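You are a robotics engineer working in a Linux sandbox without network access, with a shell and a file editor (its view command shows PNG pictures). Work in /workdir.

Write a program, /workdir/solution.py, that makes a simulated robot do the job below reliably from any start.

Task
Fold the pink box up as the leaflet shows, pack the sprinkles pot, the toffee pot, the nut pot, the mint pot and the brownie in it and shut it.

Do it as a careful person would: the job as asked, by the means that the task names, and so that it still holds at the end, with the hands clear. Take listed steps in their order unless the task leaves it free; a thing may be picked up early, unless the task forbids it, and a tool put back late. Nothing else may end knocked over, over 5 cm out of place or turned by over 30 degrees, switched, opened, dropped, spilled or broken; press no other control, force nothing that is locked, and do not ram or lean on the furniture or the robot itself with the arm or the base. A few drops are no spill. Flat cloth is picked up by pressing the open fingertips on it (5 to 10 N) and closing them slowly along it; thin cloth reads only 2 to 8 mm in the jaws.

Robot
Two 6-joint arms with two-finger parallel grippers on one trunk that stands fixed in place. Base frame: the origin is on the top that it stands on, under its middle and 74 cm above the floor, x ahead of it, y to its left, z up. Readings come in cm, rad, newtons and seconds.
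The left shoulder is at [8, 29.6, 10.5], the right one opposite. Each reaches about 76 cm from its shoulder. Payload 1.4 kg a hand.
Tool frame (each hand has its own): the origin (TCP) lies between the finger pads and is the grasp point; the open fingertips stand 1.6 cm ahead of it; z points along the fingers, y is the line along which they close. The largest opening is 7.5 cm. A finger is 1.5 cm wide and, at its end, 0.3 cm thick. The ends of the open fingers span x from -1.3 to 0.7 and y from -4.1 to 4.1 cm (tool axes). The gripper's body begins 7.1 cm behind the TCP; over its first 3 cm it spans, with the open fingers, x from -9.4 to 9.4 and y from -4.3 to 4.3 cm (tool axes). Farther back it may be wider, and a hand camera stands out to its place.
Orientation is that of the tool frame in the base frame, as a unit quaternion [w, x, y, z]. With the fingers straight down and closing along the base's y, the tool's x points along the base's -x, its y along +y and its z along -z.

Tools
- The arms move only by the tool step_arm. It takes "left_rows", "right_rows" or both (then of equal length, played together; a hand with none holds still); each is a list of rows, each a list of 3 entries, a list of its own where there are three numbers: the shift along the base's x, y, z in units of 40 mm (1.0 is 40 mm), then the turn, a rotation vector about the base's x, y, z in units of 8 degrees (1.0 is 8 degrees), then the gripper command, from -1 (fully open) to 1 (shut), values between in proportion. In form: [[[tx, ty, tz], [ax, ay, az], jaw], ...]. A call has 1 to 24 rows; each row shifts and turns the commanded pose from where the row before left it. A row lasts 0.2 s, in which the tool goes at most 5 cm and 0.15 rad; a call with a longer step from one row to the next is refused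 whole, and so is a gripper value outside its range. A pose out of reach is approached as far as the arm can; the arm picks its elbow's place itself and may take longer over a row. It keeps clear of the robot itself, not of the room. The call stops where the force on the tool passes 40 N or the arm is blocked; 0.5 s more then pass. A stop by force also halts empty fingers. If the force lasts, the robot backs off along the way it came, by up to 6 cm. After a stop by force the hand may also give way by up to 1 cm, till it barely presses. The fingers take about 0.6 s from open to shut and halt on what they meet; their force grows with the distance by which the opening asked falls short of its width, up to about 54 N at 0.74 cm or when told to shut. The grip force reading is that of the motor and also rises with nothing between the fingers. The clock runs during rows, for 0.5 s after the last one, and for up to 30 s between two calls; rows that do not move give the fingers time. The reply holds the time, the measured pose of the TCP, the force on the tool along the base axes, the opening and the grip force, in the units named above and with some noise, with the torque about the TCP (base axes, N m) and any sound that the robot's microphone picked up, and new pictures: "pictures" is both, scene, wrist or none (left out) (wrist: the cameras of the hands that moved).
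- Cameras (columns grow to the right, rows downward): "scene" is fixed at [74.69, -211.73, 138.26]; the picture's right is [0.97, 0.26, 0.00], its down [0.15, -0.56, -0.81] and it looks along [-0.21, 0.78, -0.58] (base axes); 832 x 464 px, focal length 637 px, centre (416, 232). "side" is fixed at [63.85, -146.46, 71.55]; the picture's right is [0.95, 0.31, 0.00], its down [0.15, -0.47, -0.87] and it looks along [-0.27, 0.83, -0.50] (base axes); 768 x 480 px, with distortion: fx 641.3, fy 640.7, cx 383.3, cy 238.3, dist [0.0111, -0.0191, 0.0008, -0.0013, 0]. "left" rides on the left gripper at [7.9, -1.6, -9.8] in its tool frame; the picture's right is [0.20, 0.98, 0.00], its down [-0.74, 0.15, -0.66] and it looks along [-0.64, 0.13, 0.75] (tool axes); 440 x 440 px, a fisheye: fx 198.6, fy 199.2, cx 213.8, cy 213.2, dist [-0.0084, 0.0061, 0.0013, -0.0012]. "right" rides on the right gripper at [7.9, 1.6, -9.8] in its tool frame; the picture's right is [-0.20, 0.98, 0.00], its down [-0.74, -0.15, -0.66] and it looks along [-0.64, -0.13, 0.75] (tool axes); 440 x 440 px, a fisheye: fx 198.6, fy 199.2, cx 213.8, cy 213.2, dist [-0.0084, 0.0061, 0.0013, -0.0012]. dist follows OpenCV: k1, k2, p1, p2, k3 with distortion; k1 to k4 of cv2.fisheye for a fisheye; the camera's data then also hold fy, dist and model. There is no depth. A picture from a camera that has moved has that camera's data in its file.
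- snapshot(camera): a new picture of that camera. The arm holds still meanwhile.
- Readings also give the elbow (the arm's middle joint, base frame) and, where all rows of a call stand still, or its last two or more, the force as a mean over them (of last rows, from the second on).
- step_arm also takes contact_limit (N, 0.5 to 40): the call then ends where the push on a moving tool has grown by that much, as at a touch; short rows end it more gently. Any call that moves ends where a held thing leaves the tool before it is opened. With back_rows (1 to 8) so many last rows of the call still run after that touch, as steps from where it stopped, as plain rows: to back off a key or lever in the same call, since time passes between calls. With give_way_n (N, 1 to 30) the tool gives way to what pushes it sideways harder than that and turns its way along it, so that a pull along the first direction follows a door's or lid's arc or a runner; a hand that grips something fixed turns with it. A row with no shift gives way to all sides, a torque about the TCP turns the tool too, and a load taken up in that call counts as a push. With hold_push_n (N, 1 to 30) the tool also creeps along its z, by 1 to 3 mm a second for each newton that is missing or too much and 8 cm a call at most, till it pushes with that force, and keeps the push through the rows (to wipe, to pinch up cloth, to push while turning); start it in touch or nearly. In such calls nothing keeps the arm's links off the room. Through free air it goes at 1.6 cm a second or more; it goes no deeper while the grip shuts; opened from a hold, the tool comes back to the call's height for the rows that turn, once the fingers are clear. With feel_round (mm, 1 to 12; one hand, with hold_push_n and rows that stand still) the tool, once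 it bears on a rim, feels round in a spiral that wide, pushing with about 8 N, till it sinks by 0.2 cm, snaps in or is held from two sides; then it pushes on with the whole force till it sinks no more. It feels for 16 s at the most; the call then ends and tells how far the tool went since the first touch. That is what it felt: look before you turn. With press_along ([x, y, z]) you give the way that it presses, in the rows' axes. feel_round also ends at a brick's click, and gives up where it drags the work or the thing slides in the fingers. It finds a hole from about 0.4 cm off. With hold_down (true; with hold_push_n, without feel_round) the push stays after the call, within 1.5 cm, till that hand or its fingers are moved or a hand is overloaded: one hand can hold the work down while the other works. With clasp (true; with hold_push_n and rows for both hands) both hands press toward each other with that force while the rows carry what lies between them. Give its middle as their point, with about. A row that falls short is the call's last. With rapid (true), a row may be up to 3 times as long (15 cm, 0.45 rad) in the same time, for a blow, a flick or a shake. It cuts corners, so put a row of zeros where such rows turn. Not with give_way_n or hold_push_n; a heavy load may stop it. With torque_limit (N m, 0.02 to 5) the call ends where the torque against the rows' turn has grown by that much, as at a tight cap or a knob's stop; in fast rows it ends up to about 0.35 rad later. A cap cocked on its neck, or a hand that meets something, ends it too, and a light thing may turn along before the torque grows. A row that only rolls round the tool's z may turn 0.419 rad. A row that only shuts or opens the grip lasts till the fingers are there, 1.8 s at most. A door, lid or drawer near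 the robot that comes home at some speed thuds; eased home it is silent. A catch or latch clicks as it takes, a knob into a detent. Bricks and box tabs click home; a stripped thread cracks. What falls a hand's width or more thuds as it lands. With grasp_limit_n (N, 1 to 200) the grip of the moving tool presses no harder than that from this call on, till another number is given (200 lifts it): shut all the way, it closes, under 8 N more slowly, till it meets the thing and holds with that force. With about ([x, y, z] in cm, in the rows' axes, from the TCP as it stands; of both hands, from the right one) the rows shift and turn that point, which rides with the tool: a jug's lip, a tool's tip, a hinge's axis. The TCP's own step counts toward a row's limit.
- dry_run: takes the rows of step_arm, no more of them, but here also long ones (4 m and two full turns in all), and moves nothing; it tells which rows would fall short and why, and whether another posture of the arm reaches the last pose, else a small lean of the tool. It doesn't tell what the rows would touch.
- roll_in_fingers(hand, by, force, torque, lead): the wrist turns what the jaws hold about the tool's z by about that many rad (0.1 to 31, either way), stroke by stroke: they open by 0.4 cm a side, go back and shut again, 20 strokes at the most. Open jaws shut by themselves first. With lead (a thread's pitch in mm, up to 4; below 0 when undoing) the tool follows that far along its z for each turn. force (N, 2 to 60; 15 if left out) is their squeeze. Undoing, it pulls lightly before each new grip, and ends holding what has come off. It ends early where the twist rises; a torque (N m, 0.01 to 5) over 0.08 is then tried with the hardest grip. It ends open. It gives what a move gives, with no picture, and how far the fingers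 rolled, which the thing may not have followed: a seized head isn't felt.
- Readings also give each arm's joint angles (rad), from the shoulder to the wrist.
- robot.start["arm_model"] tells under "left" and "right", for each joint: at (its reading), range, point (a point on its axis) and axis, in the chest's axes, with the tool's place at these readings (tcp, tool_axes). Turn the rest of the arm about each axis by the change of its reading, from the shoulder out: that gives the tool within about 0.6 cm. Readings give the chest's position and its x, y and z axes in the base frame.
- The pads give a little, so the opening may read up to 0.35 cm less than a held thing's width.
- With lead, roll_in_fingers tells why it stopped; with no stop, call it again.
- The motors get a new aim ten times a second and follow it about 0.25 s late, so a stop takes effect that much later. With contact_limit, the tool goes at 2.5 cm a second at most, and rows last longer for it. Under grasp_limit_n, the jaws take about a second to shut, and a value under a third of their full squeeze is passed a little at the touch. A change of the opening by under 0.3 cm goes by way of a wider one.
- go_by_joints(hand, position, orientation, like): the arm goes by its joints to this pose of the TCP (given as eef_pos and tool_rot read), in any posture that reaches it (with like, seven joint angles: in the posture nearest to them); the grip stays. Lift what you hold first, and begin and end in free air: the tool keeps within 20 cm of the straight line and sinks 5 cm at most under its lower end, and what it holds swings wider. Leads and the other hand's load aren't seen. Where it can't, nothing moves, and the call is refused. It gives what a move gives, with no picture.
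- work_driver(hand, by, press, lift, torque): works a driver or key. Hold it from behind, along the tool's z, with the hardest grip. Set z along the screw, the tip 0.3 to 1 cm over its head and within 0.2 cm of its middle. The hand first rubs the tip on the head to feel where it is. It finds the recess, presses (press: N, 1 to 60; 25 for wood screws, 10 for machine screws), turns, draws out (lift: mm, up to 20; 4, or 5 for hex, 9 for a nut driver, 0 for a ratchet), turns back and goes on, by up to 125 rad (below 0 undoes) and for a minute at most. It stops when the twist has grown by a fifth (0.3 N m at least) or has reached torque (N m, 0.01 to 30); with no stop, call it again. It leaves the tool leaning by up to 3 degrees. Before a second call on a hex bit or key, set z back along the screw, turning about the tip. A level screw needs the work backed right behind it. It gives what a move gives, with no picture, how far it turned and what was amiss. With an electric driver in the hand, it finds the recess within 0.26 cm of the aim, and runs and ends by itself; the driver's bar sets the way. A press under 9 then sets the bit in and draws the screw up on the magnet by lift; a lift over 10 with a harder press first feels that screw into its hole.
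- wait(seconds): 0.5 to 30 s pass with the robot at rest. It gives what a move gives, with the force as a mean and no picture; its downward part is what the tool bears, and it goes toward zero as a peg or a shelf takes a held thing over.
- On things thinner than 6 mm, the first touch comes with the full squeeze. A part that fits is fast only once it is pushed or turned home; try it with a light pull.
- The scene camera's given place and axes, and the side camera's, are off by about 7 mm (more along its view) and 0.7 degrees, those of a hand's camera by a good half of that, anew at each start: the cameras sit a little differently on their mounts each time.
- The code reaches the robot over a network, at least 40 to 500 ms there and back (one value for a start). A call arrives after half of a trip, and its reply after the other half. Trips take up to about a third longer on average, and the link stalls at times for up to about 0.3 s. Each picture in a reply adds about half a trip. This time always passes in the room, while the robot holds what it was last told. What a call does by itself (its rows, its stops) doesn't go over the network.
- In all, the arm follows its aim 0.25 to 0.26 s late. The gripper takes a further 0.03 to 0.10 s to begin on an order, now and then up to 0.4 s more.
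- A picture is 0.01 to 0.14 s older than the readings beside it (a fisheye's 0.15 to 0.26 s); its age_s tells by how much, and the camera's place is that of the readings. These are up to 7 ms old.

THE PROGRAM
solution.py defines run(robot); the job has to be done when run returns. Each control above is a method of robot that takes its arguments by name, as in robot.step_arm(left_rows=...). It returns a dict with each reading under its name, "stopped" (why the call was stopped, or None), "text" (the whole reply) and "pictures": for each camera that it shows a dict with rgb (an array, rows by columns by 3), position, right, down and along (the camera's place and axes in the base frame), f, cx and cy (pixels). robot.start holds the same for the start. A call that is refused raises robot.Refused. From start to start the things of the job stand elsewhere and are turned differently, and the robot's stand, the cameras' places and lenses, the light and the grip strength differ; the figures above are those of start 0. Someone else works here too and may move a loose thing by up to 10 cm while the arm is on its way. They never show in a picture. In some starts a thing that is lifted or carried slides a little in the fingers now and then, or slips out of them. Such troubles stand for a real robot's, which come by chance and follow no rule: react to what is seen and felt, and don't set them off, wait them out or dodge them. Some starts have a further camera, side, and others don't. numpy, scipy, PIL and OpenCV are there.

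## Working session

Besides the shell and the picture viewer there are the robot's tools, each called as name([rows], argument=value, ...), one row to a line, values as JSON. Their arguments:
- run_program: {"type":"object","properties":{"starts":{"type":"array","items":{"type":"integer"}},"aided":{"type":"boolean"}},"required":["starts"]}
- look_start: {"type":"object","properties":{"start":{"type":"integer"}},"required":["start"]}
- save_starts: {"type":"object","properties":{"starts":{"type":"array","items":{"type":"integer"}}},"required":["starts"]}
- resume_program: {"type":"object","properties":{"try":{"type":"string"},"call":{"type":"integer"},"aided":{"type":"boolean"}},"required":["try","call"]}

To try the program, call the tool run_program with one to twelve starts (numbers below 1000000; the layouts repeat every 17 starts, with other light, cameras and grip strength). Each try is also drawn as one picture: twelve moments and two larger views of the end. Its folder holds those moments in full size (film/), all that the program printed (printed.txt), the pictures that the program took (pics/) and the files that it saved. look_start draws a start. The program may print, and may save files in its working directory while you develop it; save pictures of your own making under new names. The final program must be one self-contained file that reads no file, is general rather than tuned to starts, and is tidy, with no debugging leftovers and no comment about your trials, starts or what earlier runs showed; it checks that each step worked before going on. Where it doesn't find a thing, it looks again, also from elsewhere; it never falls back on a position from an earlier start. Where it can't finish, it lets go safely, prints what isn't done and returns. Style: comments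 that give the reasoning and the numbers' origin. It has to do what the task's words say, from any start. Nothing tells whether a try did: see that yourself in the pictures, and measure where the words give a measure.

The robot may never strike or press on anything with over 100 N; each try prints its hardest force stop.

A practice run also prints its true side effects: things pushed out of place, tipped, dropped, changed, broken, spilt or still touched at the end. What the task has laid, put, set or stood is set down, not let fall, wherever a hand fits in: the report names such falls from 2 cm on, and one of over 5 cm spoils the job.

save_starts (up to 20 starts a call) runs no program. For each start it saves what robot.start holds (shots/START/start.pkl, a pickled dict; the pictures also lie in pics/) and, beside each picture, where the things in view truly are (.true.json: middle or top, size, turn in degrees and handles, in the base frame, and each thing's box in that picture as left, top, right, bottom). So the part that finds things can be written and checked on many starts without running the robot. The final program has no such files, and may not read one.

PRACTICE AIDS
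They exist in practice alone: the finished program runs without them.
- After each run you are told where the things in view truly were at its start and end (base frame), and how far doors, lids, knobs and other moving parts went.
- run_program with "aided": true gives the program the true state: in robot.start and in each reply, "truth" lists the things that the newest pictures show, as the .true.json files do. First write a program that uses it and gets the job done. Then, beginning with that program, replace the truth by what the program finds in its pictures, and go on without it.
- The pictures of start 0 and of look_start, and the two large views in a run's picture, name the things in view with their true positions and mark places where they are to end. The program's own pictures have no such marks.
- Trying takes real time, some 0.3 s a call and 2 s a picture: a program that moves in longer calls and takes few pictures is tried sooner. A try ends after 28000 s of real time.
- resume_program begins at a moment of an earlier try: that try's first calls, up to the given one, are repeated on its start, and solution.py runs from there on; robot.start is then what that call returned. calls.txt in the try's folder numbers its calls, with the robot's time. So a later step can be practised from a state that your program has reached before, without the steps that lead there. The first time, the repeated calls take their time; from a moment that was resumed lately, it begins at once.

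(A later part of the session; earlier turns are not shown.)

```bash
cd /workdir && for r in 147 148; do echo == $r; grep -E 'FAILED|SEARCHED|saved|  stock|refind|survey|room|lies|lay|turn |footing|spots|!!' runs/085_start$r/log.txt | cut -c1-260 | head -40; cat runs/085_start$r/printed.txt | tail -5; done; for r in 138 139 142 144 150 152 145; do echo == $r; grep -E 'FAILED|SEARCHED|!!' runs/085_start$r/log.txt | cut -c1-200; cat runs/085_start$r/printed.txt | tail -5; done
```

```text
== 147
   SEARCHED [1.57 0.92 1.6 ]
   footing 1.8700564971751412 0.7796610169491526
   survey [pot(20.2,14.0,-12|0.98), pot(74.4,-6.8,-12|0.98), pot(62.7,9.5,-12|0.89), pot(70.8,17.5,-12|0.87), brownie(88.7,-4.9,109|0.75)]
   spots 60
   room [25.    0.    0.97  0.97  0.  ]
   refind pot(20.2,14.0,-12|0.98) [pot(20.1,14.0,-12|0.96)]
   room [25.    0.    0.97  0.97  0.  ]
   refind pot(8.0,19.2,4|0.98) [pot(8.1,19.1,-12|0.96)]
   room [45.    0.    0.91  0.85  0.  ]
   refind pot(62.7,9.5,-12|0.89) [pot(62.6,9.4,-12|0.95), brownie(70.5,17.8,148|0.79)]
   room [40.    0.    0.92  0.88  0.  ]
   refind pot(74.0,12.0,-7|0.89) [pot(73.7,11.7,-12|0.95), brownie(71.7,17.1,3|0.83)]
   room [40.    0.    0.92  0.78  0.  ]
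   refind pot(74.4,-6.8,-12|0.98) [pot(74.5,-6.9,-12|0.96), pot(88.8,-4.3,-12|0.78)]
   room [40.    0.    0.92  0.78  0.  ]
   refind pot(78.8,7.2,21|0.98) [pot(78.4,6.8,-12|0.95), brownie(71.5,18.1,147|0.94), pot(73.5,11.6,-12|0.74)]
Giving up, since there is no room to set the things aside. Not done: making room for the box, folding the side walls, folding the ears in, rolling the front wall over, folding the back wall, the flap and the wings, packing the pots and the brownie, shutting th
FAILED GiveUp('there is no room to set the things aside') ['<genexpr>:2161', 'attempt:2025', 'park:1863', 'attempt:2025', 'move_thing:1757', 'plan:1745', 'nearest_spot:1851']
Giving up, since there is no room to set the things aside. Not done: making room for the box, folding the side walls, folding the ears in, rolling the front wall over, folding the back wall, the flap and the wings, packing the pots and the brownie, shutting the lid.
== 148
   SEARCHED [1.69 0.   1.69]
   footing 1.8418079096045197 0.7612746555654673
   survey [pot(66.3,-1.0,-12|0.98), pot(9.8,14.5,-12|0.97), brownie(49.3,17.2,30|0.97), pot(70.6,13.5,-12|0.95), pot(66.9,20.4,-12|0.94)]
   spots 72
   room [15.    0.    1.    0.97  0.  ]
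   refind pot(9.8,14.5,-12|0.97) [pot(9.7,14.4,-12|0.96)]
   room [15.    0.    1.    0.97  0.  ]
   refind pot(10.4,19.2,-6|0.97) [pot(10.3,19.2,-12|0.96)]
   room [35.   20.19  0.93  0.91  0.  ]
   refind brownie(49.3,17.2,30|0.97) [brownie(49.2,17.4,31|0.96)]
   room [35.   20.8   0.94  0.91  0.  ]
FAILED Stopped('stopped in row 13 (right hand): the held thing left the tool; the commanded pose is now the measured one') ['move_thing:1772', 'travel:756']
   survey [pot(66.3,-1.0,-12|0.98), brownie(57.3,17.9,19|0.98), pot(10.4,19.3,-12|0.97), pot(70.6,13.4,-12|0.96), pot(67.0,20.3,-12|0.95)]
   lies pot(66.3,-1.0,0|1.80)
   lies pot(10.4,19.3,0|4.51)
   lies pot(70.8,13.6,0|3.79)
   lies pot(66.8,20.5,0|1.90)
   room [35.    0.    0.94  0.94  0.  ]
   refind pot(66.3,-1.0,-12|0.98) [pot(66.4,-0.9,-12|0.96), pot(70.5,13.4,-12|0.88)]
   room [35.    0.    0.94  0.94  0.  ]
   refind pot(78.8,7.2,-9|0.98) [pot(78.2,6.9,-12|0.96), pot(70.8,13.6,-12|0.94)]
Giving up, since there is no room to set the things aside. Not done: making room for the box, folding the side walls, folding the ears in, rolling the front wall over, folding the back wall, the flap and the wings, packing the pots and the brownie, shutting th
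FAILED GiveUp('there is no room to set the things aside') ['<genexpr>:2161', 'attempt:2025', 'park:1863', 'attempt:2025', 'move_thing:1757', 'plan:1745', 'nearest_spot:1851']
Giving up, since there is no room to set the things aside. Not done: making room for the box, folding the side walls, folding the ears in, rolling the front wall over, folding the back wall, the flap and the wings, packing the pots and the brownie, shutting the lid.
== 138
   SEARCHED [1.54 0.   0.  ]
   !! leaflet 1.0 5 [ 2.  -4.3 -7.1] 23 18 5 of 8 left stand:1558
   !! other arm 2.4 row 0 of 1 right roll_front:1615 [ 29.82 -30.33   5.72] [-0.09 -0.24  2.3   0.82  1.26 -0.95]
   !! other arm 2.5 row 0 of 1 right roll_front:1615 [ 30.09 -30.77   5.07] [-0.09 -0.24  2.33  0.78  1.27 -0.96]
   !! other arm 2.9 row 0 of 1 right roll_front:1615 [ 30.55 -31.24   4.43] [-0.1  -0.21  2.34  0.75  1.28 -0.98]
   !! other arm 2.3 row 1 of 2 right roll_front:1628 [ 28.52 -31.47   2.24] [-0.06 -0.27  2.47  0.67  1.36 -0.96]
   !! other arm 1.6 row 1 of 2 right roll_front:1628 [ 27.91 -31.22   1.98] [ 0.01 -0.36  2.55  0.6   1.45 -0.91]
   !! other arm 1.7 row 0 of 7 right roll_front:1628 [ 28.29 -31.26   2.15] [-0.01 -0.33  2.53  0.61  1.42 -0.93]
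Done: the box is folded, packed and shut.
== 139
   SEARCHED [1.65 0.   1.66]
   !! margin 0.02 row 1 of 2 carry:1448 [0.55 0.44 1.51 1.52 2.11 1.34] [0.12 0.02] [ 33.65 -18.59   8.62]
   !! other arm 2.5 row 1 of 2 right roll_front:1628 [ 26.14 -31.59   1.69] [ 0.03 -0.35  2.55  0.66  1.51 -0.8 ]
   !! other arm 2.7 row 0 of 7 right roll_front:1628 [ 26.54 -31.58   1.89] [ 0.01 -0.33  2.53  0.67  1.48 -0.82]
   !! margin 0.02 row 17 of 27 fold_edge:1893 [-1.24  0.31  1.6   1.52  0.84 -0.97] [0.03 0.02 0.02 0.02 0.02 0.02 0.02 0.02] [ 22.52 -52.25  12.46]
   !! margin 0.0 row 24 of 25 fold_edge:1893 [0.16 0.77 1.41 1.53 2.64 0.89] [0.02 0.03 0.03 0.02 0.  ] [ 39.4  -37.6    6.38]
   !! other arm 1.9 row 31 of 35 left shut:1987 [28.29 30.57 17.17] [ 1.18  0.61  1.52 -0.26  1.7   1.65]
   !! other arm 3.0 row 3 of 4 right shut:1990 [ 36.11 -44.97   6.07] [-0.56  0.39  1.62  1.19  1.14 -1.11]
   !! other arm 2.9 row 1 of 3 right shut:1990 [ 36.21 -44.92   6.06] [-0.58  0.5   1.48  1.35  1.09 -1.16]
   !! other arm 2.9 row 0 of 2 right shut:1990 [ 36.21 -44.87   6.11] [-0.6   0.6   1.36  1.47  1.05 -1.19]
   !! margin 0.01 row 1 of 2 shut:1990 [-0.6   0.64  1.32  1.52  1.04 -1.2 ] [0.06 0.01] [ 36.15 -44.84   6.16]
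   !! other arm 1.4 row 1 of 2 left shut:1991 [30.19 33.36 15.18] [ 1.16  0.77  1.34 -0.23  1.64  1.63]
   !! other arm 0.8 row 1 of 2 left shut:1991 [30.9  34.49 14.28] [ 1.15  0.84  1.18 -0.08  1.64  1.64]
   !! other arm 0.8 row 1 of 5 left shut:1992 [31.04 34.69 13.28] [ 1.15  0.87  1.12 -0.    1.64  1.64]
   !! other arm 1.0 row 0 of 3 left shut:1992 [31.31 35.01 11.31] [1.15 0.94 0.99 0.15 1.63 1.63]
   !! other arm 1.4 row 0 of 3 left shut:1992 [31.49 35.05  9.73] [1.15 1.   0.89 0.26 1.63 1.63]
   !! other arm 2.0 row 0 of 1 left shut:1992 [31.85 35.14  8.32] [1.15 1.09 0.72 0.42 1.64 1.63]
   !! other arm 2.2 row 0 of 2 left shut:1992 [31.94 35.24  7.85] [1.15 1.12 0.66 0.46 1.64 1.64]
   !! other arm 2.6 row 0 of 1 left shut:1992 [32.17 35.48  7.38] [1.14 1.16 0.6  0.49 1.64 1.64]
   !! other arm 2.7 row 3 of 4 left shut:1996 [32.52 36.88 12.94] [1.14 1.27 0.24 0.63 1.62 1.64]
   !! margin -0.2 row 3 of 4 shut:1996 [1.14 1.27 0.24 0.63 1.62 1.64] [ 0.11  0.05 -0.03 -0.2 ] [32.52 36.88 12.94]
   !! other arm 1.7 row 4 of 21 left shut:1997 [31.14 34.66 16.8 ] [1.14 0.96 0.7  0.45 1.6  1.54]
Done: the box is folded, packed and shut.
== 142
   SEARCHED [1.7  0.92 0.93]
   !! thing 0.7 right fold_ear:1509
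   !! other arm 2.1 row 1 of 2 right roll_front:1628 [ 28.17 -30.65   2.04] [ 0.05 -0.34  2.54  0.58  1.49 -0.73]
   !! other arm 2.4 row 0 of 7 right roll_front:1628 [ 28.55 -30.67   2.23] [ 0.02 -0.32  2.51  0.59  1.46 -0.75]
   !! low -2.86 flatten:1399
   !! low -2.92 flatten:1399
   !! low -2.99 flatten:1399
   !! other arm 2.9 row 1 of 2 left shut:1991 [31.44 32.09 16.18] [ 1.13  0.73  1.39 -0.27  1.62  1.62]
   !! other arm 2.4 row 1 of 2 left shut:1991 [32.18 33.25 15.28] [ 1.13  0.8   1.24 -0.12  1.62  1.63]
   !! other arm 2.4 row 1 of 5 left shut:1992 [32.36 33.52 14.29] [ 1.13  0.83  1.18 -0.05  1.62  1.63]
   !! other arm 2.5 row 0 of 2 left shut:1992 [32.73 34.04 12.28] [1.12 0.91 1.03 0.12 1.61 1.62]
   !! other arm 2.7 row 0 of 2 left shut:1992 [32.93 34.25 11.3 ] [1.12 0.95 0.95 0.2  1.61 1.63]
   !! other arm 2.9 row 0 of 2 left shut:1992 [33.16 34.49 10.44] [1.12 1.   0.86 0.28 1.62 1.63]
   !! mast [14. 13. 12. 11.  9.  7.  6.  6.  6.  6.  7.  6.  7.  9.  9. 10.  8.  8.  8.  8.] [10.  4. -9.] [ 4.92 -2.67 18.3 ] left shut:1980
   !! other arm 3.0 row 1 of 2 left shut:1991 [31.26 32.01 16.14] [ 1.13  0.72  1.39 -0.27  1.62  1.61]
   !! other arm 2.5 row 1 of 2 left shut:1991 [32.01 33.17 15.24] [ 1.13  0.79  1.25 -0.12  1.62  1.62]
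   !! other arm 2.5 row 1 of 11 left shut:1992 [32.1  33.19 14.06] [ 1.13  0.81  1.21 -0.06  1.62  1.62]
   !! other arm 3.0 row 2 of 3 left shut:1992 [32.78 33.42 10.51] [1.12 0.92 1.01 0.19 1.63 1.61]
   !! other arm 2.6 row 3 of 4 left shut:1992 [33.34 34.49 12.42] [1.12 0.96 0.92 0.21 1.63 1.62]
   !! other arm 2.7 row 0 of 3 left shut:1992 [33.42 34.67 12.01] [1.12 0.98 0.89 0.23 1.62 1.62]
   !! other arm 2.6 row 3 of 30 left shut:1997 [33.43 35.46 27.04] [1.12 0.91 0.66 0.25 1.61 1.65]
Done: the box is folded, packed and shut.
== 144
   SEARCHED [1.44 0.   1.39]
   !! margin -0.03 row 19 of 20 carry:1442 [0.04 0.87 0.84 1.56 2.16 0.94] [ 0.14  0.15  0.15  0.07 -0.03] [ 47.77 -34.64   7.19]
   !! margin -0.02 row 1 of 2 carry:1448 [0.56 0.49 1.45 1.55 2.08 1.33] [ 0.09 -0.02] [ 33.99 -17.7    8.3 ]
   !! other arm 2.3 row 1 of 2 right roll_front:1628 [ 26.8  -30.84   1.69] [ 0.04 -0.35  2.55  0.64  1.47 -0.82]
   !! other arm 2.5 row 0 of 7 right roll_front:1628 [ 27.2  -30.84   1.89] [ 0.01 -0.33  2.52  0.65  1.44 -0.83]
Done: the box is folded, packed and shut.
== 150
   SEARCHED [1.46 0.94 0.94]
   !! margin 0.02 row 16 of 19 fold_side:1417 [-1.35  0.36  1.64  1.52  0.8  -0.94] [0.09 0.07 0.05 0.03 0.02 0.06 0.1 ] [ 20.48 -53.02  11.26]
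   !! margin 0.01 row 13 of 14 fold_side:1417 [0.28 0.61 1.52 1.53 2.26 0.87] [0.04 0.03 0.01 0.01 0.01] [ 34.68 -29.93   6.11]
   !! margin 0.02 row 0 of 10 fold_ears:2080 [-0.51  0.69  0.96  1.52  1.55 -0.68] [0.02 0.03 0.04 0.06] [ 39.44 -51.57  11.11]
   !! thing -1.5 right fold_ear:1509
   !! margin 0.01 row 1 of 2 carry:1448 [0.55 0.44 1.51 1.52 2.05 1.32] [0.12 0.01] [ 33.12 -18.06   8.45]
   !! margin 0.02 row 35 of 39 roll_front:1603 [-0.43  0.45  1.33  1.52  1.03 -1.24] [0.07 0.06 0.04 0.03 0.02 0.06 0.11 0.14] [ 38.45 -39.46  11.73]
   !! other arm 2.6 row 0 of 1 right roll_front:1615 [ 27.79 -29.77   5.07] [-0.07 -0.23  2.32  0.88  1.26 -0.87]
   !! other arm 2.9 row 0 of 1 right roll_front:1615 [ 28.25 -30.09   4.42] [-0.08 -0.23  2.34  0.83  1.28 -0.87]
   !! other arm 2.5 row 1 of 2 right roll_front:1628 [ 26.96 -30.75   1.79] [-0.04 -0.25  2.47  0.71  1.37 -0.86]
   !! other arm 1.7 row 1 of 2 right roll_front:1628 [ 26.41 -30.65   1.4 ] [ 0.03 -0.34  2.55  0.65  1.46 -0.82]
   !! other arm 1.9 row 0 of 7 right roll_front:1628 [ 26.82 -30.64   1.62] [ 0.01 -0.32  2.52  0.66  1.43 -0.83]
   !! margin 0.01 row 18 of 34 lid_edges:2121 [ 0.19 -0.19  2.07  1.31  1.55  0.08] [0.03 0.02 0.02 0.01 0.01 0.03 0.06 0.1 ] [ 22.1  -26.07  11.01]
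   !! margin 0.01 row 14 of 27 fold_edge:1893 [-1.16  0.27  1.62  1.53  0.92 -0.97] [0.04 0.03 0.02 0.02 0.01 0.04 0.07 0.06] [ 22.91 -50.74  12.72]
   !! margin 0.01 row 22 of 26 fold_edge:1893 [0.18 0.42 1.57 1.52 2.72 1.01] [0.03 0.03 0.02 0.02 0.01 0.05 0.09 0.11] [ 36.93 -38.19  14.52]
   !! margin 0.01 row 20 of 22 move_thing:1757 [ 1.26  0.66  1.    1.52  1.55 -0.68] [0.17 0.14 0.14 0.09 0.01 0.1 ] [20.03  6.19 11.2 ]
   !! margin 0.02 row 16 of 38 move_thing:1772 [ 0.8   0.26  1.4   1.52  1.55 -0.49] [0.07 0.08 0.08 0.05 0.02 0.03 0.04 0.04] [ 27.4  -10.41  15.86]
   !! other arm 2.9 row 31 of 35 left shut:1987 [29.46 29.46 17.46] [ 1.16  0.58  1.54 -0.24  1.72  1.61]
   !! margin 0.01 row 1 of 2 shut:1990 [-0.61  0.63  1.32  1.52  0.98 -1.21] [0.06 0.01] [ 36.64 -44.38   6.58]
   !! other arm 2.3 row 1 of 2 left shut:1991 [31.37 32.3  15.52] [ 1.14  0.74  1.36 -0.22  1.66  1.59]
   !! other arm 1.8 row 1 of 2 left shut:1991 [32.07 33.42 14.66] [ 1.14  0.81  1.2  -0.06  1.66  1.59]
   !! other arm 1.8 row 1 of 5 left shut:1992 [32.29 33.6  13.59] [1.14 0.84 1.14 0.01 1.66 1.6 ]
   !! other arm 2.0 row 0 of 2 left shut:1992 [32.78 33.93 11.53] [1.13 0.92 0.99 0.18 1.66 1.6 ]
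   !! other arm 2.3 row 0 of 2 left shut:1992 [33.08 34.09 10.6 ] [1.13 0.97 0.9  0.27 1.67 1.61]
   !! other arm 2.5 row 0 of 3 left shut:1992 [33.27 34.24  9.7 ] [1.13 1.02 0.82 0.35 1.67 1.61]
   !! margin 0.01 row 1 of 4 shut:1993 [-0.68  0.55  1.26  1.52  1.   -1.31] [0.02 0.01 0.07 0.03] [ 36.95 -48.02  10.14]
   !! margin -0.1 row 3 of 4 shut:1996 [1.13 1.21 0.34 0.63 1.65 1.61] [ 0.14  0.09  0.02 -0.1 ] [33.66 35.66 12.9 ]
   !! other arm 2.6 row 2 of 17 left shut:1997 [33.23 34.9  15.55] [1.13 1.03 0.61 0.48 1.64 1.61]
Done: the box is folded, packed and shut.
== 152
   SEARCHED [1.51 0.   1.52]
FAILED Stopped('stopped in row 9 (right hand): the held thing left the tool; the commanded pose is now the measured one') ['move_thing:1772', 'travel:756']
   !! margin 0.01 row 4 of 5 move_thing:1780 [-0.26  1.01  0.45  1.11  1.48 -0.11] [0.42 0.36 0.28 0.17 0.01] [ 61.77 -43.94  10.71]
   !! other arm 3.0 row 16 of 25 right fold_ear:1509 [ 34.48 -28.2    5.21] [ 0.05 -0.24  2.38  0.44  1.59  0.13]
   !! other arm 2.5 row 9 of 10 right fold_ear:1510 [ 33.9  -27.19   9.04] [ 0.11 -0.3   2.27  0.62  1.6   0.03]
   !! other arm 2.7 row 0 of 11 right fold_ears:2080 [ 34.6  -27.01  10.7 ] [ 0.11 -0.3   2.21  0.66  1.59  0.04]
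   !! other arm 2.1 row 1 of 2 right roll_front:1628 [ 27.7  -30.03   2.09] [ 0.07 -0.35  2.54  0.59  1.49 -0.68]
   !! other arm 2.3 row 0 of 7 right roll_front:1628 [ 28.08 -30.04   2.28] [ 0.05 -0.33  2.52  0.6   1.46 -0.7 ]
   !! low -2.81 flatten:1399
   !! low -2.86 flatten:1399
   !! low -2.92 flatten:1399
   !! other arm 2.8 row 25 of 26 right fold_edge:1893 [ 40.03 -34.89   5.32] [0.23 0.74 1.44 1.46 2.61 0.98]
   !! other arm 2.9 row 1 of 2 left shut:1991 [34.18 32.78 13.73] [ 1.11  0.83  1.19 -0.05  1.68  1.65]
   !! margin -0.08 row 3 of 4 shut:1996 [1.1  1.2  0.36 0.62 1.67 1.66] [ 0.15  0.09  0.03 -0.08] [35.91 34.73 12.23]
Done: the box is folded, packed and shut.
== 145
   SEARCHED [1.57 0.   0.  ]
   !! margin -0.24 row 19 of 20 carry:1442 [0.02 0.92 0.76 1.77 1.95 1.04] [ 0.06  0.05  0.05 -0.08 -0.24] [ 44.5  -31.92   7.34]
   !! margin -0.04 row 4 of 5 carry:1442 [-0.01  0.85  1.01  1.58  1.96  1.01] [ 0.01 -0.   -0.02 -0.03 -0.04] [ 43.61 -33.29   4.12]
   !! other arm 0.1 row 18 of 19 right carry:1445 [ 30.59 -16.2    4.1 ] [0.51 0.52 1.59 1.47 1.83 1.39]
   !! margin 0.02 row 3 of 19 carry:1445 [0.06 0.75 1.19 1.52 1.94 1.05] [0.03 0.03 0.02 0.02 0.03 0.04 0.05] [ 41.45 -30.42   4.1 ]
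   !! leaflet 0.8 18 [10.  4. -9.] 22 18 9 of 19 right carry:1445
   !! other arm 0.1 row 0 of 1 right carry:1447 [ 30.6 -16.2   4.1] [0.51 0.52 1.59 1.47 1.83 1.39]
   !! leaflet 0.8 0 [10.  4. -9.] 22 18 9 of 1 right carry:1447
   !! other arm -0.0 row 1 of 2 right carry:1448 [ 31.64 -14.14   8.31] [0.55 0.56 1.35 1.67 1.82 1.42]
   !! margin -0.13 row 1 of 2 carry:1448 [0.55 0.56 1.35 1.67 1.82 1.42] [-0.03 -0.13] [ 31.64 -14.14   8.31]
   !! leaflet 0.7 1 [10.  4. -9.] 22 20 13 of 2 right carry:1448
   !! other arm 0.8 row 0 of 11 right bring:2045 [ 34.83 -12.05   8.55] [0.55 0.49 1.37 1.48 1.82 1.42]
   !! leaflet -0.9 0 [10.  4. -9.] 22 23 14 of 11 right bring:2045
   SEARCHED [1.93 1.94 1.94]
   !! other arm 2.2 row 17 of 18 right carry:1445 [ 33.82 -19.99   4.11] [0.43 0.46 1.64 1.34 1.97 1.29]
   !! other arm 2.2 row 0 of 1 right carry:1447 [ 33.83 -19.98   4.1 ] [0.43 0.46 1.64 1.34 1.97 1.29]
   !! other arm 2.3 row 0 of 2 right carry:1448 [ 33.9  -18.93   6.23] [0.46 0.46 1.55 1.44 1.97 1.31]
   !! margin -0.0 row 1 of 2 carry:1448 [0.49 0.47 1.45 1.54 1.96 1.34] [ 0.1 -0. ] [ 33.97 -17.88   8.36]
   !! leaflet 1.1 5 [ 2.  -4.3 -7.1] 22 16 5 of 8 left stand:1558
   !! other arm 2.5 row 1 of 2 right roll_front:1628 [ 26.27 -30.44   1.55] [ 0.03 -0.35  2.55  0.64  1.46 -0.75]
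   !! other arm 2.7 row 0 of 7 right roll_front:1628 [ 26.69 -30.44   1.76] [ 0.01 -0.33  2.53  0.65  1.43 -0.77]
   !! other arm 3.0 row 1 of 2 left shut:1991 [30.79 31.46 15.11] [ 1.14  0.71  1.43 -0.25  1.63  1.65]
   !! other arm 2.4 row 1 of 2 left shut:1991 [31.52 32.61 14.23] [ 1.13  0.78  1.28 -0.1   1.63  1.65]
   !! other arm 2.1 row 3 of 4 left shut:1992 [32.1 33.5 12. ] [1.13 0.87 1.1  0.09 1.62 1.65]
   !! other arm 2.2 row 0 of 2 left shut:1992 [32.15 33.56 11.47] [1.13 0.89 1.06 0.14 1.62 1.66]
   !! other arm 2.3 row 0 of 3 left shut:1992 [32.3  33.7  10.52] [1.13 0.93 0.99 0.22 1.62 1.66]
   !! other arm 2.7 row 0 of 1 left shut:1992 [32.82 34.11  9.31] [1.13 1.02 0.83 0.36 1.63 1.67]
   !! other arm 2.9 row 0 of 2 left shut:1992 [32.93 34.18  8.92] [1.13 1.04 0.79 0.39 1.63 1.67]
   !! other arm 2.9 row 1 of 15 left shut:1997 [32.33 33.3  17.08] [1.12 0.89 0.82 0.39 1.62 1.54]
Done: the box is folded, packed and shut.
```

```bash
cd /workdir && cat src/24_plan.py src/27_things.py src/50_job.py
```

```text
# ---------------------------------------------------------------- where the work is done
def table(s, n):
    """A point so far along the table's edge, and away from it, for a robot that is turned by 45 degrees to that edge."""
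    return np.array([s + n, n - s, 0]) / math.sqrt(2)


def place(p, yaw):
    """A place of the box: the middle of its base, and its axes."""
    return np.array([p[0], p[1], 0.0]), rot(Z, yaw)


def swung(box, degrees):
    """This place of the box, turned about the shoulder: there it is reached just as well."""
    foot, H = SHOULDER * [1, 1, 0], rot(Z, degrees)
    return foot + H @ (box[0] - foot), H @ box[1]


class SlantwisePlan:
    """For a robot that stands slantwise at the table's edge, with the leaflet across the table.

    The wrist's stops leave each fold only a few cm of choice, so the box has a place for each step.
    Those at which both hands work are as near to the second one as the first allows."""
    # The leaflet's foot, its axes and half its width; until it is seen, all the room that it may take.
    leaflet = table(35, 15), rot(Z, -45), 30
    # Radius, bearing, height and tilt of the views that cover the table.
    views = (25, -40, 13, 10), (42, -40, 14, 28), (44, -20, 14, 30), (36, -2, 14, 26), (27, 30, 14, 20), (31, 70, 14, 24)
    # The bearings at which the first and the second hand wait.
    waiting = -50, 15
    # Places 42 cm from the shoulder and in front of the box, where the hand can lean any way.
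    staging = table(69, -11), table(67, -2)
    # Places that are tried for setting a thing aside.
    spots = [table(s, n) for s in np.arange(2, 86, 1.2) for n in np.arange(6, 26, 1.2)]

    def __init__(s, h=None):
        # By so many cm the leaflet stands too near for the forearm to reach over the box.
        crowding = float(np.clip(25.3 - h.off_leaflet(table(48, -8)), 0, 5)) if h else 0
        s.walls, s.ears = swung(place(table(48, -8), 66), -2.6 * crowding), place(table(54, -1), 45)
        # Raised, the lid has to keep 6 cm from the shoulder. Flat, it may lie nearer to that, and must keep off the leaflet.
        s.tilt, s.level = place(table(52, -2), 37), place(table(52, -2 - 0.85 * crowding), 37)
        s.front = place(table(33, 0), 43)
        s.way_out, s.far = place(table(68, -8), 45), place(table(78, -11 - 0.9 * crowding), 48)
        s.way_back, s.close = place(table(67, -4), 40), place(table(47.3, -3.5), 33)

    @staticmethod
    def aside(p):
        """How far this place is within one of the two patches, left and right of the leaflet, that the box never sweeps."""
        s, n = p @ table(1, 0), p @ table(0, 1)
        return max(min(17 - s, n - 17.5), min(s - 65.5, n - 11), min(s - 77.5, n - 5.5))


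class SquarePlan(SlantwisePlan):
    """For a robot that faces the table's edge, 40 cm ahead, with the leaflet at its back. The far places are swung to its side."""
    leaflet = np.array([-5.0, -24, 0]), rot(Z, 90), 23
    views = (36, -92, 14, 26), (38, -62, 14, 28), (23, -78, 13, 8), (26, -25, 14, 15), (27, 30, 14, 20), (31, 70, 14, 24)
    waiting = -68, -10
    staging = np.array([19.0, -71, 0]), np.array([28.0, -67, 0])
    spots = [np.array([x, y, 0]) for x in np.arange(-4.5, 34, 1.2) for y in np.arange(-77, 26, 1.2)]

    def __init__(s, h=None):
        super().__init__(h)
        # Here the lid has to stay 3 cm short of the leaflet.
        s.walls, s.front = place((25, -47), 37), place((24.8, -23.5), 41)
        # The front wall has to lie on the table while the tray is tilted.
        s.tilt = s.level = swung(s.tilt, -27)
        s.ears, s.way_out, s.far, s.way_back = swung(s.ears, -18), swung(s.way_out, -20), swung(s.far, -17.5), swung(s.way_back, -24)

    @staticmethod
    def aside(p):
        """The patches lie beside the box's far place, and between the two arms."""
        return max(min(-30 - p @ heading(30), -54 - p[1]), min(p[0] - 18, p[1] - 12))

# ---------------------------------------------------------------- finding the things to pack
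# A pot's size is its lid's diameter, and the brownie's is its side.
HEIGHT, SIZE = {'pot': 2.7, 'brownie': 2.4}, {'pot': 4.6, 'brownie': 5.0}


class Thing:
    """A pot or the brownie: its place on the table, its turn, how well it showed, and the direction of its top."""
    def __init__(s, kind, p, turn=0.0, score=0.0, axis=Z):
        s.kind, s.p, s.turn, s.score, s.axis = kind, p * [1, 1, 0], turn, score, axis

    def apart(s, other): return np.linalg.norm(s.p - other.p)

    def __repr__(s): return f'{s.kind}({.707*(s.p[0]-s.p[1]):.1f},{.707*(s.p[0]+s.p[1]):.1f},{s.turn:.0f}|{s.score:.2f})' + (f'{s.axis}' if s.axis[2] < 0.9 else '')


def outline(kind):
    """Points on the rim of a thing's white part, with their normals: a pot's round lid, or the 4.7 x 1.7 cm band on the brownie."""
    if kind == 'pot':
        normals = np.array([heading(a) for a in range(0, 360, 20)])
        return 2.3 * normals, normals
    rim = [((u, 0.85 * k, 0), k * Y) for u in (-1.8, -0.6, 0.6, 1.8) for k in (-1, 1)]
    rim += [((2.35 * k, v, 0), k * X) for v in (-0.3, 0.3) for k in (-1, 1)]
    return np.array([r[0] for r in rim]), np.array([r[1] for r in rim])


def colours(v, uv):
    """The logarithms of red, green and blue at these pixels."""
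    return np.moveaxis(np.log(sample(cv2.GaussianBlur(v.rgb.astype(np.float32), (0, 0), 0.6), uv) + 8), 2, 0)


def whiteness(r, g, b):
    """Wood is poor in blue, and the card's pink is taken off."""
    return b - 2 * np.maximum(r + b - 2 * g - 0.12, 0)


def trust(v, P, uv):
    """A view counts by its pixels per cm at these points, and no more from 5 on."""
    d = P - v.p; sharp = np.clip(v.f[0] * -d[..., 2] / np.sum(d * d, -1) / 5, 0, 1) ** 2
    return (sample(v.open, uv) * sharp * (d @ v.R[:, 2] > 0)).astype(np.float32)


def open_ground(h, P):
    """Whether these points are off the leaflet, the mast and the arms' feet."""
    feet = np.min([np.hypot(P[..., 0] - x, P[..., 1] - y) for x, y in ((0, 0), (6, 30), (6, -30))], 0)
    return (feet > 9) & (h.off_leaflet(P * [1, 1, 0]) > 1.5)


def likeness(h, views, kind, centre, half, step, turns, blur):
    """For each turn, and each place of a grid: how much of that rim is whiter within than without (1: all of it)."""
    pad = int(4.5 / step); P = ground(centre, half + pad * step, step, HEIGHT[kind]); n = len(P) - 2 * pad
    total, weight = np.zeros((2, len(turns), n, n), np.float32); rim, normals = outline(kind)
    def shifted(points): return [np.s_[i:i + n, j:j + n] for i, j, _ in pad + np.round(points / step).astype(int)]
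    def square(cm): return np.ones((int(cm / 2 / step) * 2 + 1,) * 2)
    for v in views:
        uv = v.project(P); seen = trust(v, P, uv)
        r, g, b = colours(v, uv)
        # Closing over 0.7 cm wipes out the print.
        white, red = [cv2.morphologyEx(a, cv2.MORPH_CLOSE, square(0.7)) for a in (whiteness(r, g, b), r)]
        # Unlike the leaflet's drawings, a thing has mostly wood or card round it, and the brownie has dark sides.
        wood = ((r + g - 2 * b > h.grey + 0.15) | (r + b - 2 * g > 0.17)).astype(np.float32)
        likely = np.minimum(1, sum(wood[a] for a in shifted(4.3 * outline('pot')[1])) / 9)
        if kind == 'brownie': likely *= np.clip(red - cv2.erode(np.where(seen > 0, red, 9), square(7)), 0, 1)[pad:-pad, pad:-pad]
        for k, turn in enumerate(turns):
            for pair in zip(rim - blur * normals, rim + blur * normals):
                a, b = shifted(pair @ rot(Z, turn).T); w = np.minimum(seen[a], seen[b])
                total[k] += w * likely * np.tanh((white[a] - white[b]) / 0.2); weight[k] += w
    P = P[pad:-pad, pad:-pad]
    return total / (weight + 0.04 * len(rim)) * open_ground(h, P), P


def spot(h, views, centre, half, most, least=0.72):
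    """The things within so many cm of a place, the likeliest first; most: how many of each kind there may be."""
    turns = {'pot': np.array([0]), 'brownie': np.arange(0, 180, 15)}
    maps = {kind: likeness(h, views, kind, centre, half, 0.3, turns[kind], 0.5) for kind in most}

    def share_out(kinds):
        found, free = [], 1
        for kind in kinds:
            for _ in range(most[kind]):
                score, P = maps[kind][0] * free, maps[kind][1]
                if score.max() < least: break
                k, i, j = np.unravel_index(score.argmax(), score.shape)
                found.append(Thing(kind, P[i, j], turns[kind][k], score.max()))
                free = free * (np.linalg.norm(P - P[i, j], axis=-1) > 4)
        return found

    # With a glint on it the brownie looks like a pot, so each kind gets the first choice once.
    found = max(share_out(list(most)), share_out(list(most)[::-1]), key=lambda things: sum(t.score - least for t in things))
    for t in found:
        near = t.turn + np.arange(-12, 13, 4 if t.kind == 'brownie' else 30)
        fine, P = likeness(h, views, t.kind, t.p, 0.7, 0.07, near, 0.25)
        weight = np.maximum(fine - fine.max() + 0.03, 0)
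        t.p = np.einsum('kij,ijc->c', weight, P) / weight.sum() * [1, 1, 0]
        t.turn = weight.sum((1, 2)) @ near / weight.sum()
    return sorted(found, key=lambda t: -t.score)


def find_leaflet(h, views):
    """Lay the leaflet's foot and the lower part of its ends where paper borders on wood. It is 42 cm wide."""
    def on_board(along, up): return along, 0.5 * up, up
    us, ends = np.linspace(-20, 20, 15), [(k, z) for k in (-1, 1) for z in (1, 2, 3, 4, 5)]
    within = [on_board(u, z) for u in us for z in (0.5, 1.2)] + [on_board(20.2 * k, z) for k, z in ends]
    without = [(u, -d, 0) for u in us for d in (0.5, 1.5)] + [on_board(21.6 * k, z) for k, z in ends]
    paper = [(np.where((v.yellow < h.grey + 0.18) & (v.rose < 0.12), 1, -1) * v.open).astype(np.float32) for v in views]
    foot, axes, _ = h.leaflet; sign = np.repeat([1, -1], len(within)); found = []
    feet = foot + np.array([(a, b, 0) for a in np.arange(-14, 14, 0.7) for b in np.arange(-2, 14, 0.7)]) @ axes.T
    for turn in range(-12, 13, 2):
        P = feet[:, None] + np.array(within + without) @ (rot(Z, turn) @ axes).T
        score = sum((sample(m, v.project(P)) * ((P - v.p) @ v.R[:, 2] > 0)) @ sign for v, m in zip(views, paper))
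        found.append((score.max(), feet[score.argmax()], rot(Z, turn) @ axes))
    score, foot, axes = max(found, key=lambda f: f[0]); DBG('   leaflet', round(score), foot @ table(1, 0), foot @ table(0, 1), bearing(axes[:, 0]))
    if score > len(within): h.note_leaflet(foot, axes, 21.3)


def shows_wood(v, P, grey):
    """Whether this view shows wood or card at these points."""
    uv = v.project(P); seen = (sample(v.open, uv) > 0.99) & ((P - v.p) @ v.R[:, 2] > 0)
    return seen & ((sample(v.yellow, uv) > grey + 0.18) | (sample(v.rose, uv) > 0.15))


def bare(h, views, p, things):
    """Whether some view shows wood all over the room that a thing and the open jaws take here."""
    P = ground(p, 4.5, 0.5).reshape(-1, 3); P = P[np.linalg.norm(P - p, axis=1) < 4.6]
    wood = np.any([shows_wood(v, P, h.grey) for v in views], 0)
    for t in things: wood |= np.linalg.norm(P - t.p, axis=1) < 6
    return wood.all()

# ---------------------------------------------------------------- the job
def get_clear(h):
    """Set down what is held, let go, and lift both hands off whatever they touch."""
    for hand in (h.other, h):
        if hand.holds():
            p, R = hand.pose(); heights = np.linspace(max(0, p[2] - 2.4), 0, 7); hand.descend(p - heights[0] * Z, R, heights, may_stop=True)
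        if lowest(*hand.pose()) < 9:
            hand.go(*hand.pose(), min(7.5, hand.opening + 1.3), rest=1, grasp_limit_n=200, may_stop=True)
            # Along the fingers, unless the other arm is in the way.
            if hand.withdraw(3, 7, may_stop=True): hand.withdraw(0, 7, may_stop=True)
    if radius(h.other.pose()[0]) > 32: h.other.draw_in()


def attempt(h, step, *more, **options):
    """Whether a step ran to its end. If not, the hands are clear again."""
    try:
        step(h, *more, **options)
        return True
    except Stopped as why:
        print(f'{step.__name__} was stopped: {why}'); TRACE(); PEEK(h); get_clear(h)
        return False


def work(h, name, steps, good, least, y, z=11.0, moved=(1.0, 2.0), **unsure):
    """Do one step (function and arguments) after the other and look, till this crease rests at a good angle. Less than the least will not do."""
    for step in steps:
        if h.angles[name] > good: return
        attempt(h, *step); look(h, y, z, moved, **unsure)
    if h.angles[name] < least: raise GiveUp(f'the crease {name} rests at only {h.angles[name]:.0f} degrees')


def bring(h, goal, via=None, y=-2, **options):
    """Slide the box to this place."""
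    for _ in range(4):
        if stands(h, goal): return
        attempt(h, carry, between(h.box(), via, 3) + between(via, goal) if via else between(h.box(), goal), **options); via = None
        look(h, y, 11.5, (1.5, 3), **{wall: (h.angles[wall],) for wall in ('sideL', 'sideR') if h.angles['inner'] < 45})
    if not stands(h, goal, 4): raise GiveUp('the box cannot be moved')


def side_walls(h):
    """No finger gets under flat card. So an ear is pinched up, the wall is lifted by that ear, and only then folded."""
    look(h, -4, 9); to = h.plan.walls
    # The ear that lies about 36 cm from the shoulder is the easier to reach; it is the handle that takes the blank to its place.
    def trouble(ear): return abs(radius(ear) - 36) + 2 * max(0, 13 - h.off_leaflet(ear))
    first = min((-1, 1), key=lambda side: trouble(h.at(side * 11, -12, 0)))
    for side in (first, -first):
        wall, ear = 'side' + 'LR'[side > 0], 'earF' + 'LR'[side > 0]
        # The table's height is known only to a few mm, so the pinch is varied till it takes.
        for press, lean in ((5, -3), (9, -4), (5, -3.5), (0, -3)) * 3:
            if h.angles[wall] > 15: break
            if h.angles[ear] > 15:
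                attempt(h, lift_side, side, h.box() if stands(h, to) else to)
                look(h, -4, 9, **{wall: (26, 10, 0), ear: (h.angles[ear],)})
            else:
                attempt(h, pinch_ear, side, press, lean); unsure = {ear: (20, 5, 35)}
                if not locate(h, [glance(h, side * 6, -9, 9, over=6)], (1, 2), **unsure): look(h, -4, 9, **unsure)
        if h.angles[wall] < 15: raise GiveUp('a side wall cannot be lifted')
    for side, n in ((-1, 'L'), (1, 'R')):
        work(h, 'side' + n, [(fold_side, side)] * 3, 64, 58, -2, **{'side' + n: (80, 50, 25), 'earF' + n: (-2, 15), 'earB' + n: (-2,)})


def ears(h):
    """Fold the four ears in, while the other hand holds the lid down."""
    names = {'ear' + 'FB'[end > 0] + 'LR'[side > 0]: (side, end) for end in (1, -1) for side in (-1, 1)}
    def fold_ears(h):
        hold_down(h.other, h, 2, 28)
        for ear, (side, end) in names.items():
            for _ in range(2):
                if h.angles[ear] > 78: break
                fold_ear(h, side, end, 178); wall = 'side' + ear[-1]
                look(h, end * 2 - 4, **{ear: (95, 60, 30, 0), wall: (h.angles[wall],)})
        let_go(h.other)
    for _ in range(3):
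        bring(h, h.plan.ears)
        if not attempt(h, fold_ears): look(h, -4, moved=(1.5, 3), **{ear: (h.angles[ear], 95, 50) for ear in names})
        if min(h.angles[ear] for ear in names) > 72: return
    raise GiveUp('an ear does not stay folded in')


def tilt_front(h):
    """Tip the tray forward on the table: that bends the front wall's crease, and a finger then fits under its edge."""
    up = [tipped(h.plan.tilt, -9.15, a) for a in (9, 20, 30, 46)]
    carry(h, between(h.box(), h.plan.level, 3), up, up[-2::-1] + [h.plan.level], spots=(-5.5,), depth=3.5)


def roll(h):
    """Both hands roll the front wall over the ears and seat its tabs."""
    g = h.other; call_helper(g, h, 6, 8); hold = SideHold(g)
    h.study([glance(h, -2, -13, 13, 60, over=11)], (0.5, 1), sideR=(70,))
    square_side(h, -1)
    roll_front(h, hold)
    h.expect(1.5, front=90, top=85, inner=95, sideL=89, sideR=89, earFL=90, earFR=90)
    if not seat_tabs(h): raise Stopped('the tabs do not click home')
    g.withdraw(4, 5, 4); g.make_way()
    h.expect(0.3, front=89.5, top=89, inner=91, sideL=89.5, sideR=89.5, earFL=90, earFR=90)


def front_wall(h):
    work(h, 'front', [(tilt_front,)] * 3, 9, 6, -4, 11, (1.5, 4), sideL=(72,), sideR=(72,), front=(15, 0))
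    bring(h, h.plan.front, y=-6); SAVE('roll', h, h.other)
    if not attempt(h, roll): raise GiveUp('the front wall cannot be rolled over')


def tilt_lid(h):
    """Tip the tray backward on the table: that bends the back wall's crease, and the lid then stands off the table."""
    via, far = h.plan.way_out, h.plan.far; way = between(h.box(), far) if stands(h, far, 6) else between(h.box(), via) + between(via, far)
    carry(h, way, *tilt_back(far, 67), spots=(-3, -1, -5), depth=3.3)


def lid_edges(h):
    """Crease the back wall, and fold the flap and the wings so that they rest about square and go into the tray."""
    look(h, -2, moved=(1.5, 3))
    if h.angles['back'] < 12: bring(h, h.plan.ears)
    work(h, 'back', [(tilt_lid,)] * 3, 12, 9, 20, 15, (1.5, 3), back=(18, 30, 0), lid=(0,)); SAVE('far', h, h.other)
    # The flap is finished first, since the hand that flattens it would meet an upright wing.
    for names in (['flap'], ['wingL', 'wingR']):
        for name in names:
            if not stands(h, h.plan.far, 4): bring(h, h.plan.far, y=18)
            work(h, name, [(fold_edge, name)] * 3, 45, 40, 24, 14, **{name: (64, 30, 0)}, back=(15,), lid=(0,))
        for name in names:
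            spots = ((0, 0), (3, 0), (-3, 0)) if name == 'flap' else ((0, 23), (0, 26))
            # Only a flap that rests short of square holds the lid by its friction, so it is pressed down by degrees.
            peaks, good = ((157, 161, 165), 83.5) if name == 'flap' else ((171,) * 3, 90)
            work(h, name, [(flatten, name, spots, peak) for peak in peaks], good, 78, 24, 14, **{name: (88, 70)}, back=(15,))


def shut_lid(h):
    g = h.other; call_helper(g, h, 3, 12); start = g.angles['back'] + g.angles['lid']
    for _ in range(3):
        attempt(h, shut, start)
        if is_shut(h): return
    raise GiveUp('the lid does not stay shut')


def packing(h):
    bring(h, h.plan.close, h.plan.way_back, 2, spots=BETWEEN_POTS); SAVE('there', h, h.other)
    pack(h)


# In the leaflet's order.
STEPS = ((park, 'making room for the box'), (side_walls, 'folding the side walls'), (ears, 'folding the ears in'), (front_wall, 'rolling the front wall over'),
         (lid_edges, 'folding the back wall, the flap and the wings'), (packing, 'packing the pots and the brownie'), (shut_lid, 'shutting the lid'))


def run(robot):
    right, left = Hand(robot, 'right'), Hand(robot, 'left'); right.other, left.other = left, right
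    h, todo = right, list(STEPS)
    try:
        h = find_blank(right, left)
        while todo:
            # Each step goes on from the state that the box is in, so one that was stopped can be begun again.
            if not any(attempt(h, todo[0][0]) for _ in range(3)): raise GiveUp('the arm is stopped again and again')
            SAVE(todo[0][0].__name__, h, h.other)
            todo.pop(0)
        print('Done: the box is folded, packed and shut.')
    except (GiveUp, Stopped, robot.Refused) as why:
        print(f'Giving up, since {why}. Not done: {", ".join(words for _, words in todo)}.'); TRACE()
        try:
            if h.leaflet: get_clear(h)
        except (Stopped, robot.Refused) as stop:
            print(f'The hands have let go, but cannot draw back: {stop}')
```

```bash
cd /workdir && cat dev/replay.py; ls runs/085_start147 runs/085_start147/pics | head -40; cat dev/mock.py | head -80
```

```text
"""Replays the pictures of a run through find_blank and survey."""
import sys,glob,json,cv2; sys.path.insert(0,'dev'); sys.path.insert(0,'.')
import numpy as np, cam, solution as S
from scipy.spatial.transform import Rotation as Rot
S.MOCK=1
def load(f):
    pic=json.load(open(f[:-4]+'.json')); pic['rgb']=cv2.imread(f)[...,::-1].copy()
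    for k in('position','right','down','along'): pic[k]=np.array(pic[k])
    return pic
def quat(R): q=Rot.from_matrix(R).as_quat(); return [q[3],*q[:3]]
class Mock:
    class Refused(Exception): pass
    def __init__(s,run,edit=None):
        s.edit=edit or (lambda p:p); k=int(run.split("start")[1]); st=cam.start(k if glob.glob(f"shots/{k}") else 9); s.mount={}
        for n in('left','right'):
            c=S.Camera(st['pictures'][n]); q=st[n+'_tool_rot']; R=Rot.from_quat([*q[1:],q[0]]).as_matrix(); s.mount[n]=R.T@(c.p-st[n+'_eef_pos']),R.T@c.R
        s.files=sorted(glob.glob(f'runs/{run}/pics/*.png')); s.r=dict(st,pictures={},text='',stopped=None)
        while s.files and '/000_' in s.files[0]: s.take(s.files[0].split('_')[-1][:-4])
        s.start=dict(s.r)
    def take(s,n):
        f=next((f for f in s.files if f.endswith(n+'.png')),None)
        if f is None: return s.r
        s.files.remove(f); pic=s.edit(load(f)); s.r=dict(s.r,pictures={**s.r['pictures'],n:pic})
        if n in s.mount:
            c=S.Camera(pic); R=c.R@s.mount[n][1].T; s.r[n+'_tool_rot']=quat(R); s.r[n+'_eef_pos']=list(c.p-R@s.mount[n][0])
        return s.r
    def step_arm(s,**kw): return s.take('left' if 'left_rows' in kw else 'right') if kw['pictures']=='wrist' else s.r
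    def snapshot(s,camera): return s.r
    def go_by_joints(s,**kw): return s.r
S.CHECK=S.SHOW=lambda *a:None
S.Hand.travel=lambda *a,**k:None
if __name__=='__main__':
  for run in sys.argv[1:]:
    h=S.BOTH(Mock(run)); print('grey',h.grey,np.degrees(h.x[:6]))
    try: S.survey(h)
    except S.GiveUp as e: print(e)
runs/085_start147:
calls.txt
film
film.png
fit004.jpg
fit006.jpg
fit008.jpg
fit010.jpg
fit012.jpg
fit014.jpg
fit016.jpg
log.txt
moves.pkl
pics
printed.txt
solution.py

runs/085_start147/pics:
000_left.json
000_left.png
000_right.json
000_right.png
000_scene.json
000_scene.png
000_side.json
000_side.png
002_right.json
002_right.png
005_right.json
005_right.png
008_right.json
008_right.png
010_right.json
010_right.png
013_right.json
013_right.png
016_right.json
016_right.png
019_right.json
019_right.png
import sys,copy; sys.path.insert(0,'dev'); sys.path.insert(0,'.')
import numpy as np, cam
from scipy.spatial.transform import Rotation as Rot
import io,contextlib,solution
class Mock:
    mock=1
    class Refused(Exception): pass
    def __init__(s,n,box=None):
        s.start=cam.start(n); s.start['truth']=list(cam.truth(n).values()); s.r=dict(s.start); s.r['text']=''; s.r['stopped']=None
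        if box:
            for t in s.start['truth']:
                if t['name']=='pink box': t['centre']=[box[0],box[1],0.2]; t['yaw']=box[2]
    def step_arm(s,**kw):
        s.r=dict(s.r); s.lim=kw.get('grasp_limit_n',getattr(s,'lim',200))
        for h in ('left','right'):
            for t,a,j in kw.get(h+'_rows') or []:
                assert np.linalg.norm(t)*4<=5 and np.linalg.norm(a)*8<=8.59,(t,a)
                s.r[h+'_eef_pos']=list(np.array(s.r[h+'_eef_pos'])+4*np.array(t))
                q=s.r[h+'_tool_rot']; q=(Rot.from_rotvec(np.radians(a)*8)*Rot.from_quat([q[1],q[2],q[3],q[0]])).as_quat()
                s.r[h+'_tool_rot']=[q[3],q[0],q[1],q[2]]; s.r[h+'_opening']=max(0.25,round((1-j)*3.75,2)); s.r[h+'_grip_force']=min(40,s.lim)*(j==1)
                if j==1 and s.lim in (8,12): s.r[h+'_opening']=4.7
        return s.r
    def snapshot(s,**kw): return s.r
    def wait(s,**kw): return s.r
    def go_by_joints(s,**kw): return s.r
def study(s,views,moved=None,**unsure):
    s.expect(**{n:g[0] for n,g in unsure.items()}); return [dict(hit=np.ones(300,bool),plain=np.ones(300,bool),score=300) for v in views]
solution.Hand.study=study; solution.Hand.learn_mount=lambda s,v:None
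solution.MOCK=1; L1=int(sys.argv[1])%17==1; M=solution.MIRROR if L1 else np.eye(3)
THINGS=[solution.Thing('pot' if n.endswith('pot') else n,M@np.array(t['centre']),M[1,1]*t['yaw'],1) for n,t in cam.truth(int(sys.argv[1])).items() if n.endswith(' pot') or n=='brownie']
LEAF={2:(40.6,18.6,-39),7:(38.5,22.1,-53),8:(36.4,24.2,-47),10:(40.6,15.1,-39),11:(35.7,24.2,-47),13:(37.1,22.1,-49),0:(34.5,22.8,-47),4:(26.3,21.4,-39),5:(28.2,24.9,-47),6:(40.1,24.2,-47),9:(42.2,17.2,-37),12:(38,23.5,-45),16:(33.8,21.4,-49),3:(38,23.5,-41)}
def fl(h,views):
    a,b,y=LEAF.get(int(sys.argv[1])%17,(36,22,-45)); h.note_leaflet(solution.table(a,b),solution.rot(solution.Z,y),21.3)
solution.footing=lambda p,v:float(L1==(type(p).__name__=='SquarePlan')); solution.find_leaflet=fl; solution.bare=lambda h,v,p,t:L1 or p@solution.table(0,1)<20 or p@solution.table(1,0)<20
solution.spot=lambda h,views,c,half,most,*a,**k:[] if sys._getframe(1).f_code.co_name=='is_shut' else [t if half>20 or half==9 else copy.copy(t) for t in THINGS if np.abs(t.p[:2]-np.array(c)[:2]).max()<half+2*(half==9)]
solution.pink_places=lambda views,a,box,cm,deg:[(M@np.array([*T['centre'][:2],0]),solution.rot(solution.Z,180-T['yaw'] if L1 else T['yaw']))] if not a else [box]
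T=cam.truth(int(sys.argv[1]))['pink box']
R0=solution.refind; solution.refind=lambda h,t,ts:True if h.plan is None else R0(h,t,ts)
L0=solution.LOAD
def LOAD(robot,path):
    hands=L0(robot,path); r=robot.r
    for h in hands:
        r[h.name+'_eef_pos']=list(h.M@h.cmd[0]); q=Rot.from_matrix(h.M@h.cmd[1]@h.M).as_quat(); r[h.name+'_tool_rot']=[q[3],*q[:3]]
    for h in hands: h.read(r)
    THINGS[:]=solution.THINGS
    return hands
solution.LOAD=LOAD
C0=solution.carry
def carry(h,*a,**k):
    c,B=h.box(); C0(h,*a,**k); d,D=h.box()
    for t in THINGS:
        if np.abs(B.T@(t.p-c)).max()<9: t.p=d+D@B.T@(t.p-c)
solution.carry=carry; solution.seat_tabs0=solution.seat_tabs
solution.seat_tabs=lambda h:solution.seat_tabs0(h) or True
f=io.StringIO()
try:
    with contextlib.redirect_stdout(f): solution.run(Mock(int(sys.argv[1]),list(map(float,sys.argv[2:])) or None))
finally:
    for l in f.getvalue().split('\n'):
        if '!!' in l or 'ABORT' in l or l.startswith(('plan','   room','   turn','FAILED','Done','Giving','   spots','===')): print(l)
print('mock done')

import pickle; pickle.dump(solution.SWEEP,open(f'/tmp/sweep{sys.argv[1]}.pkl','wb'))
```

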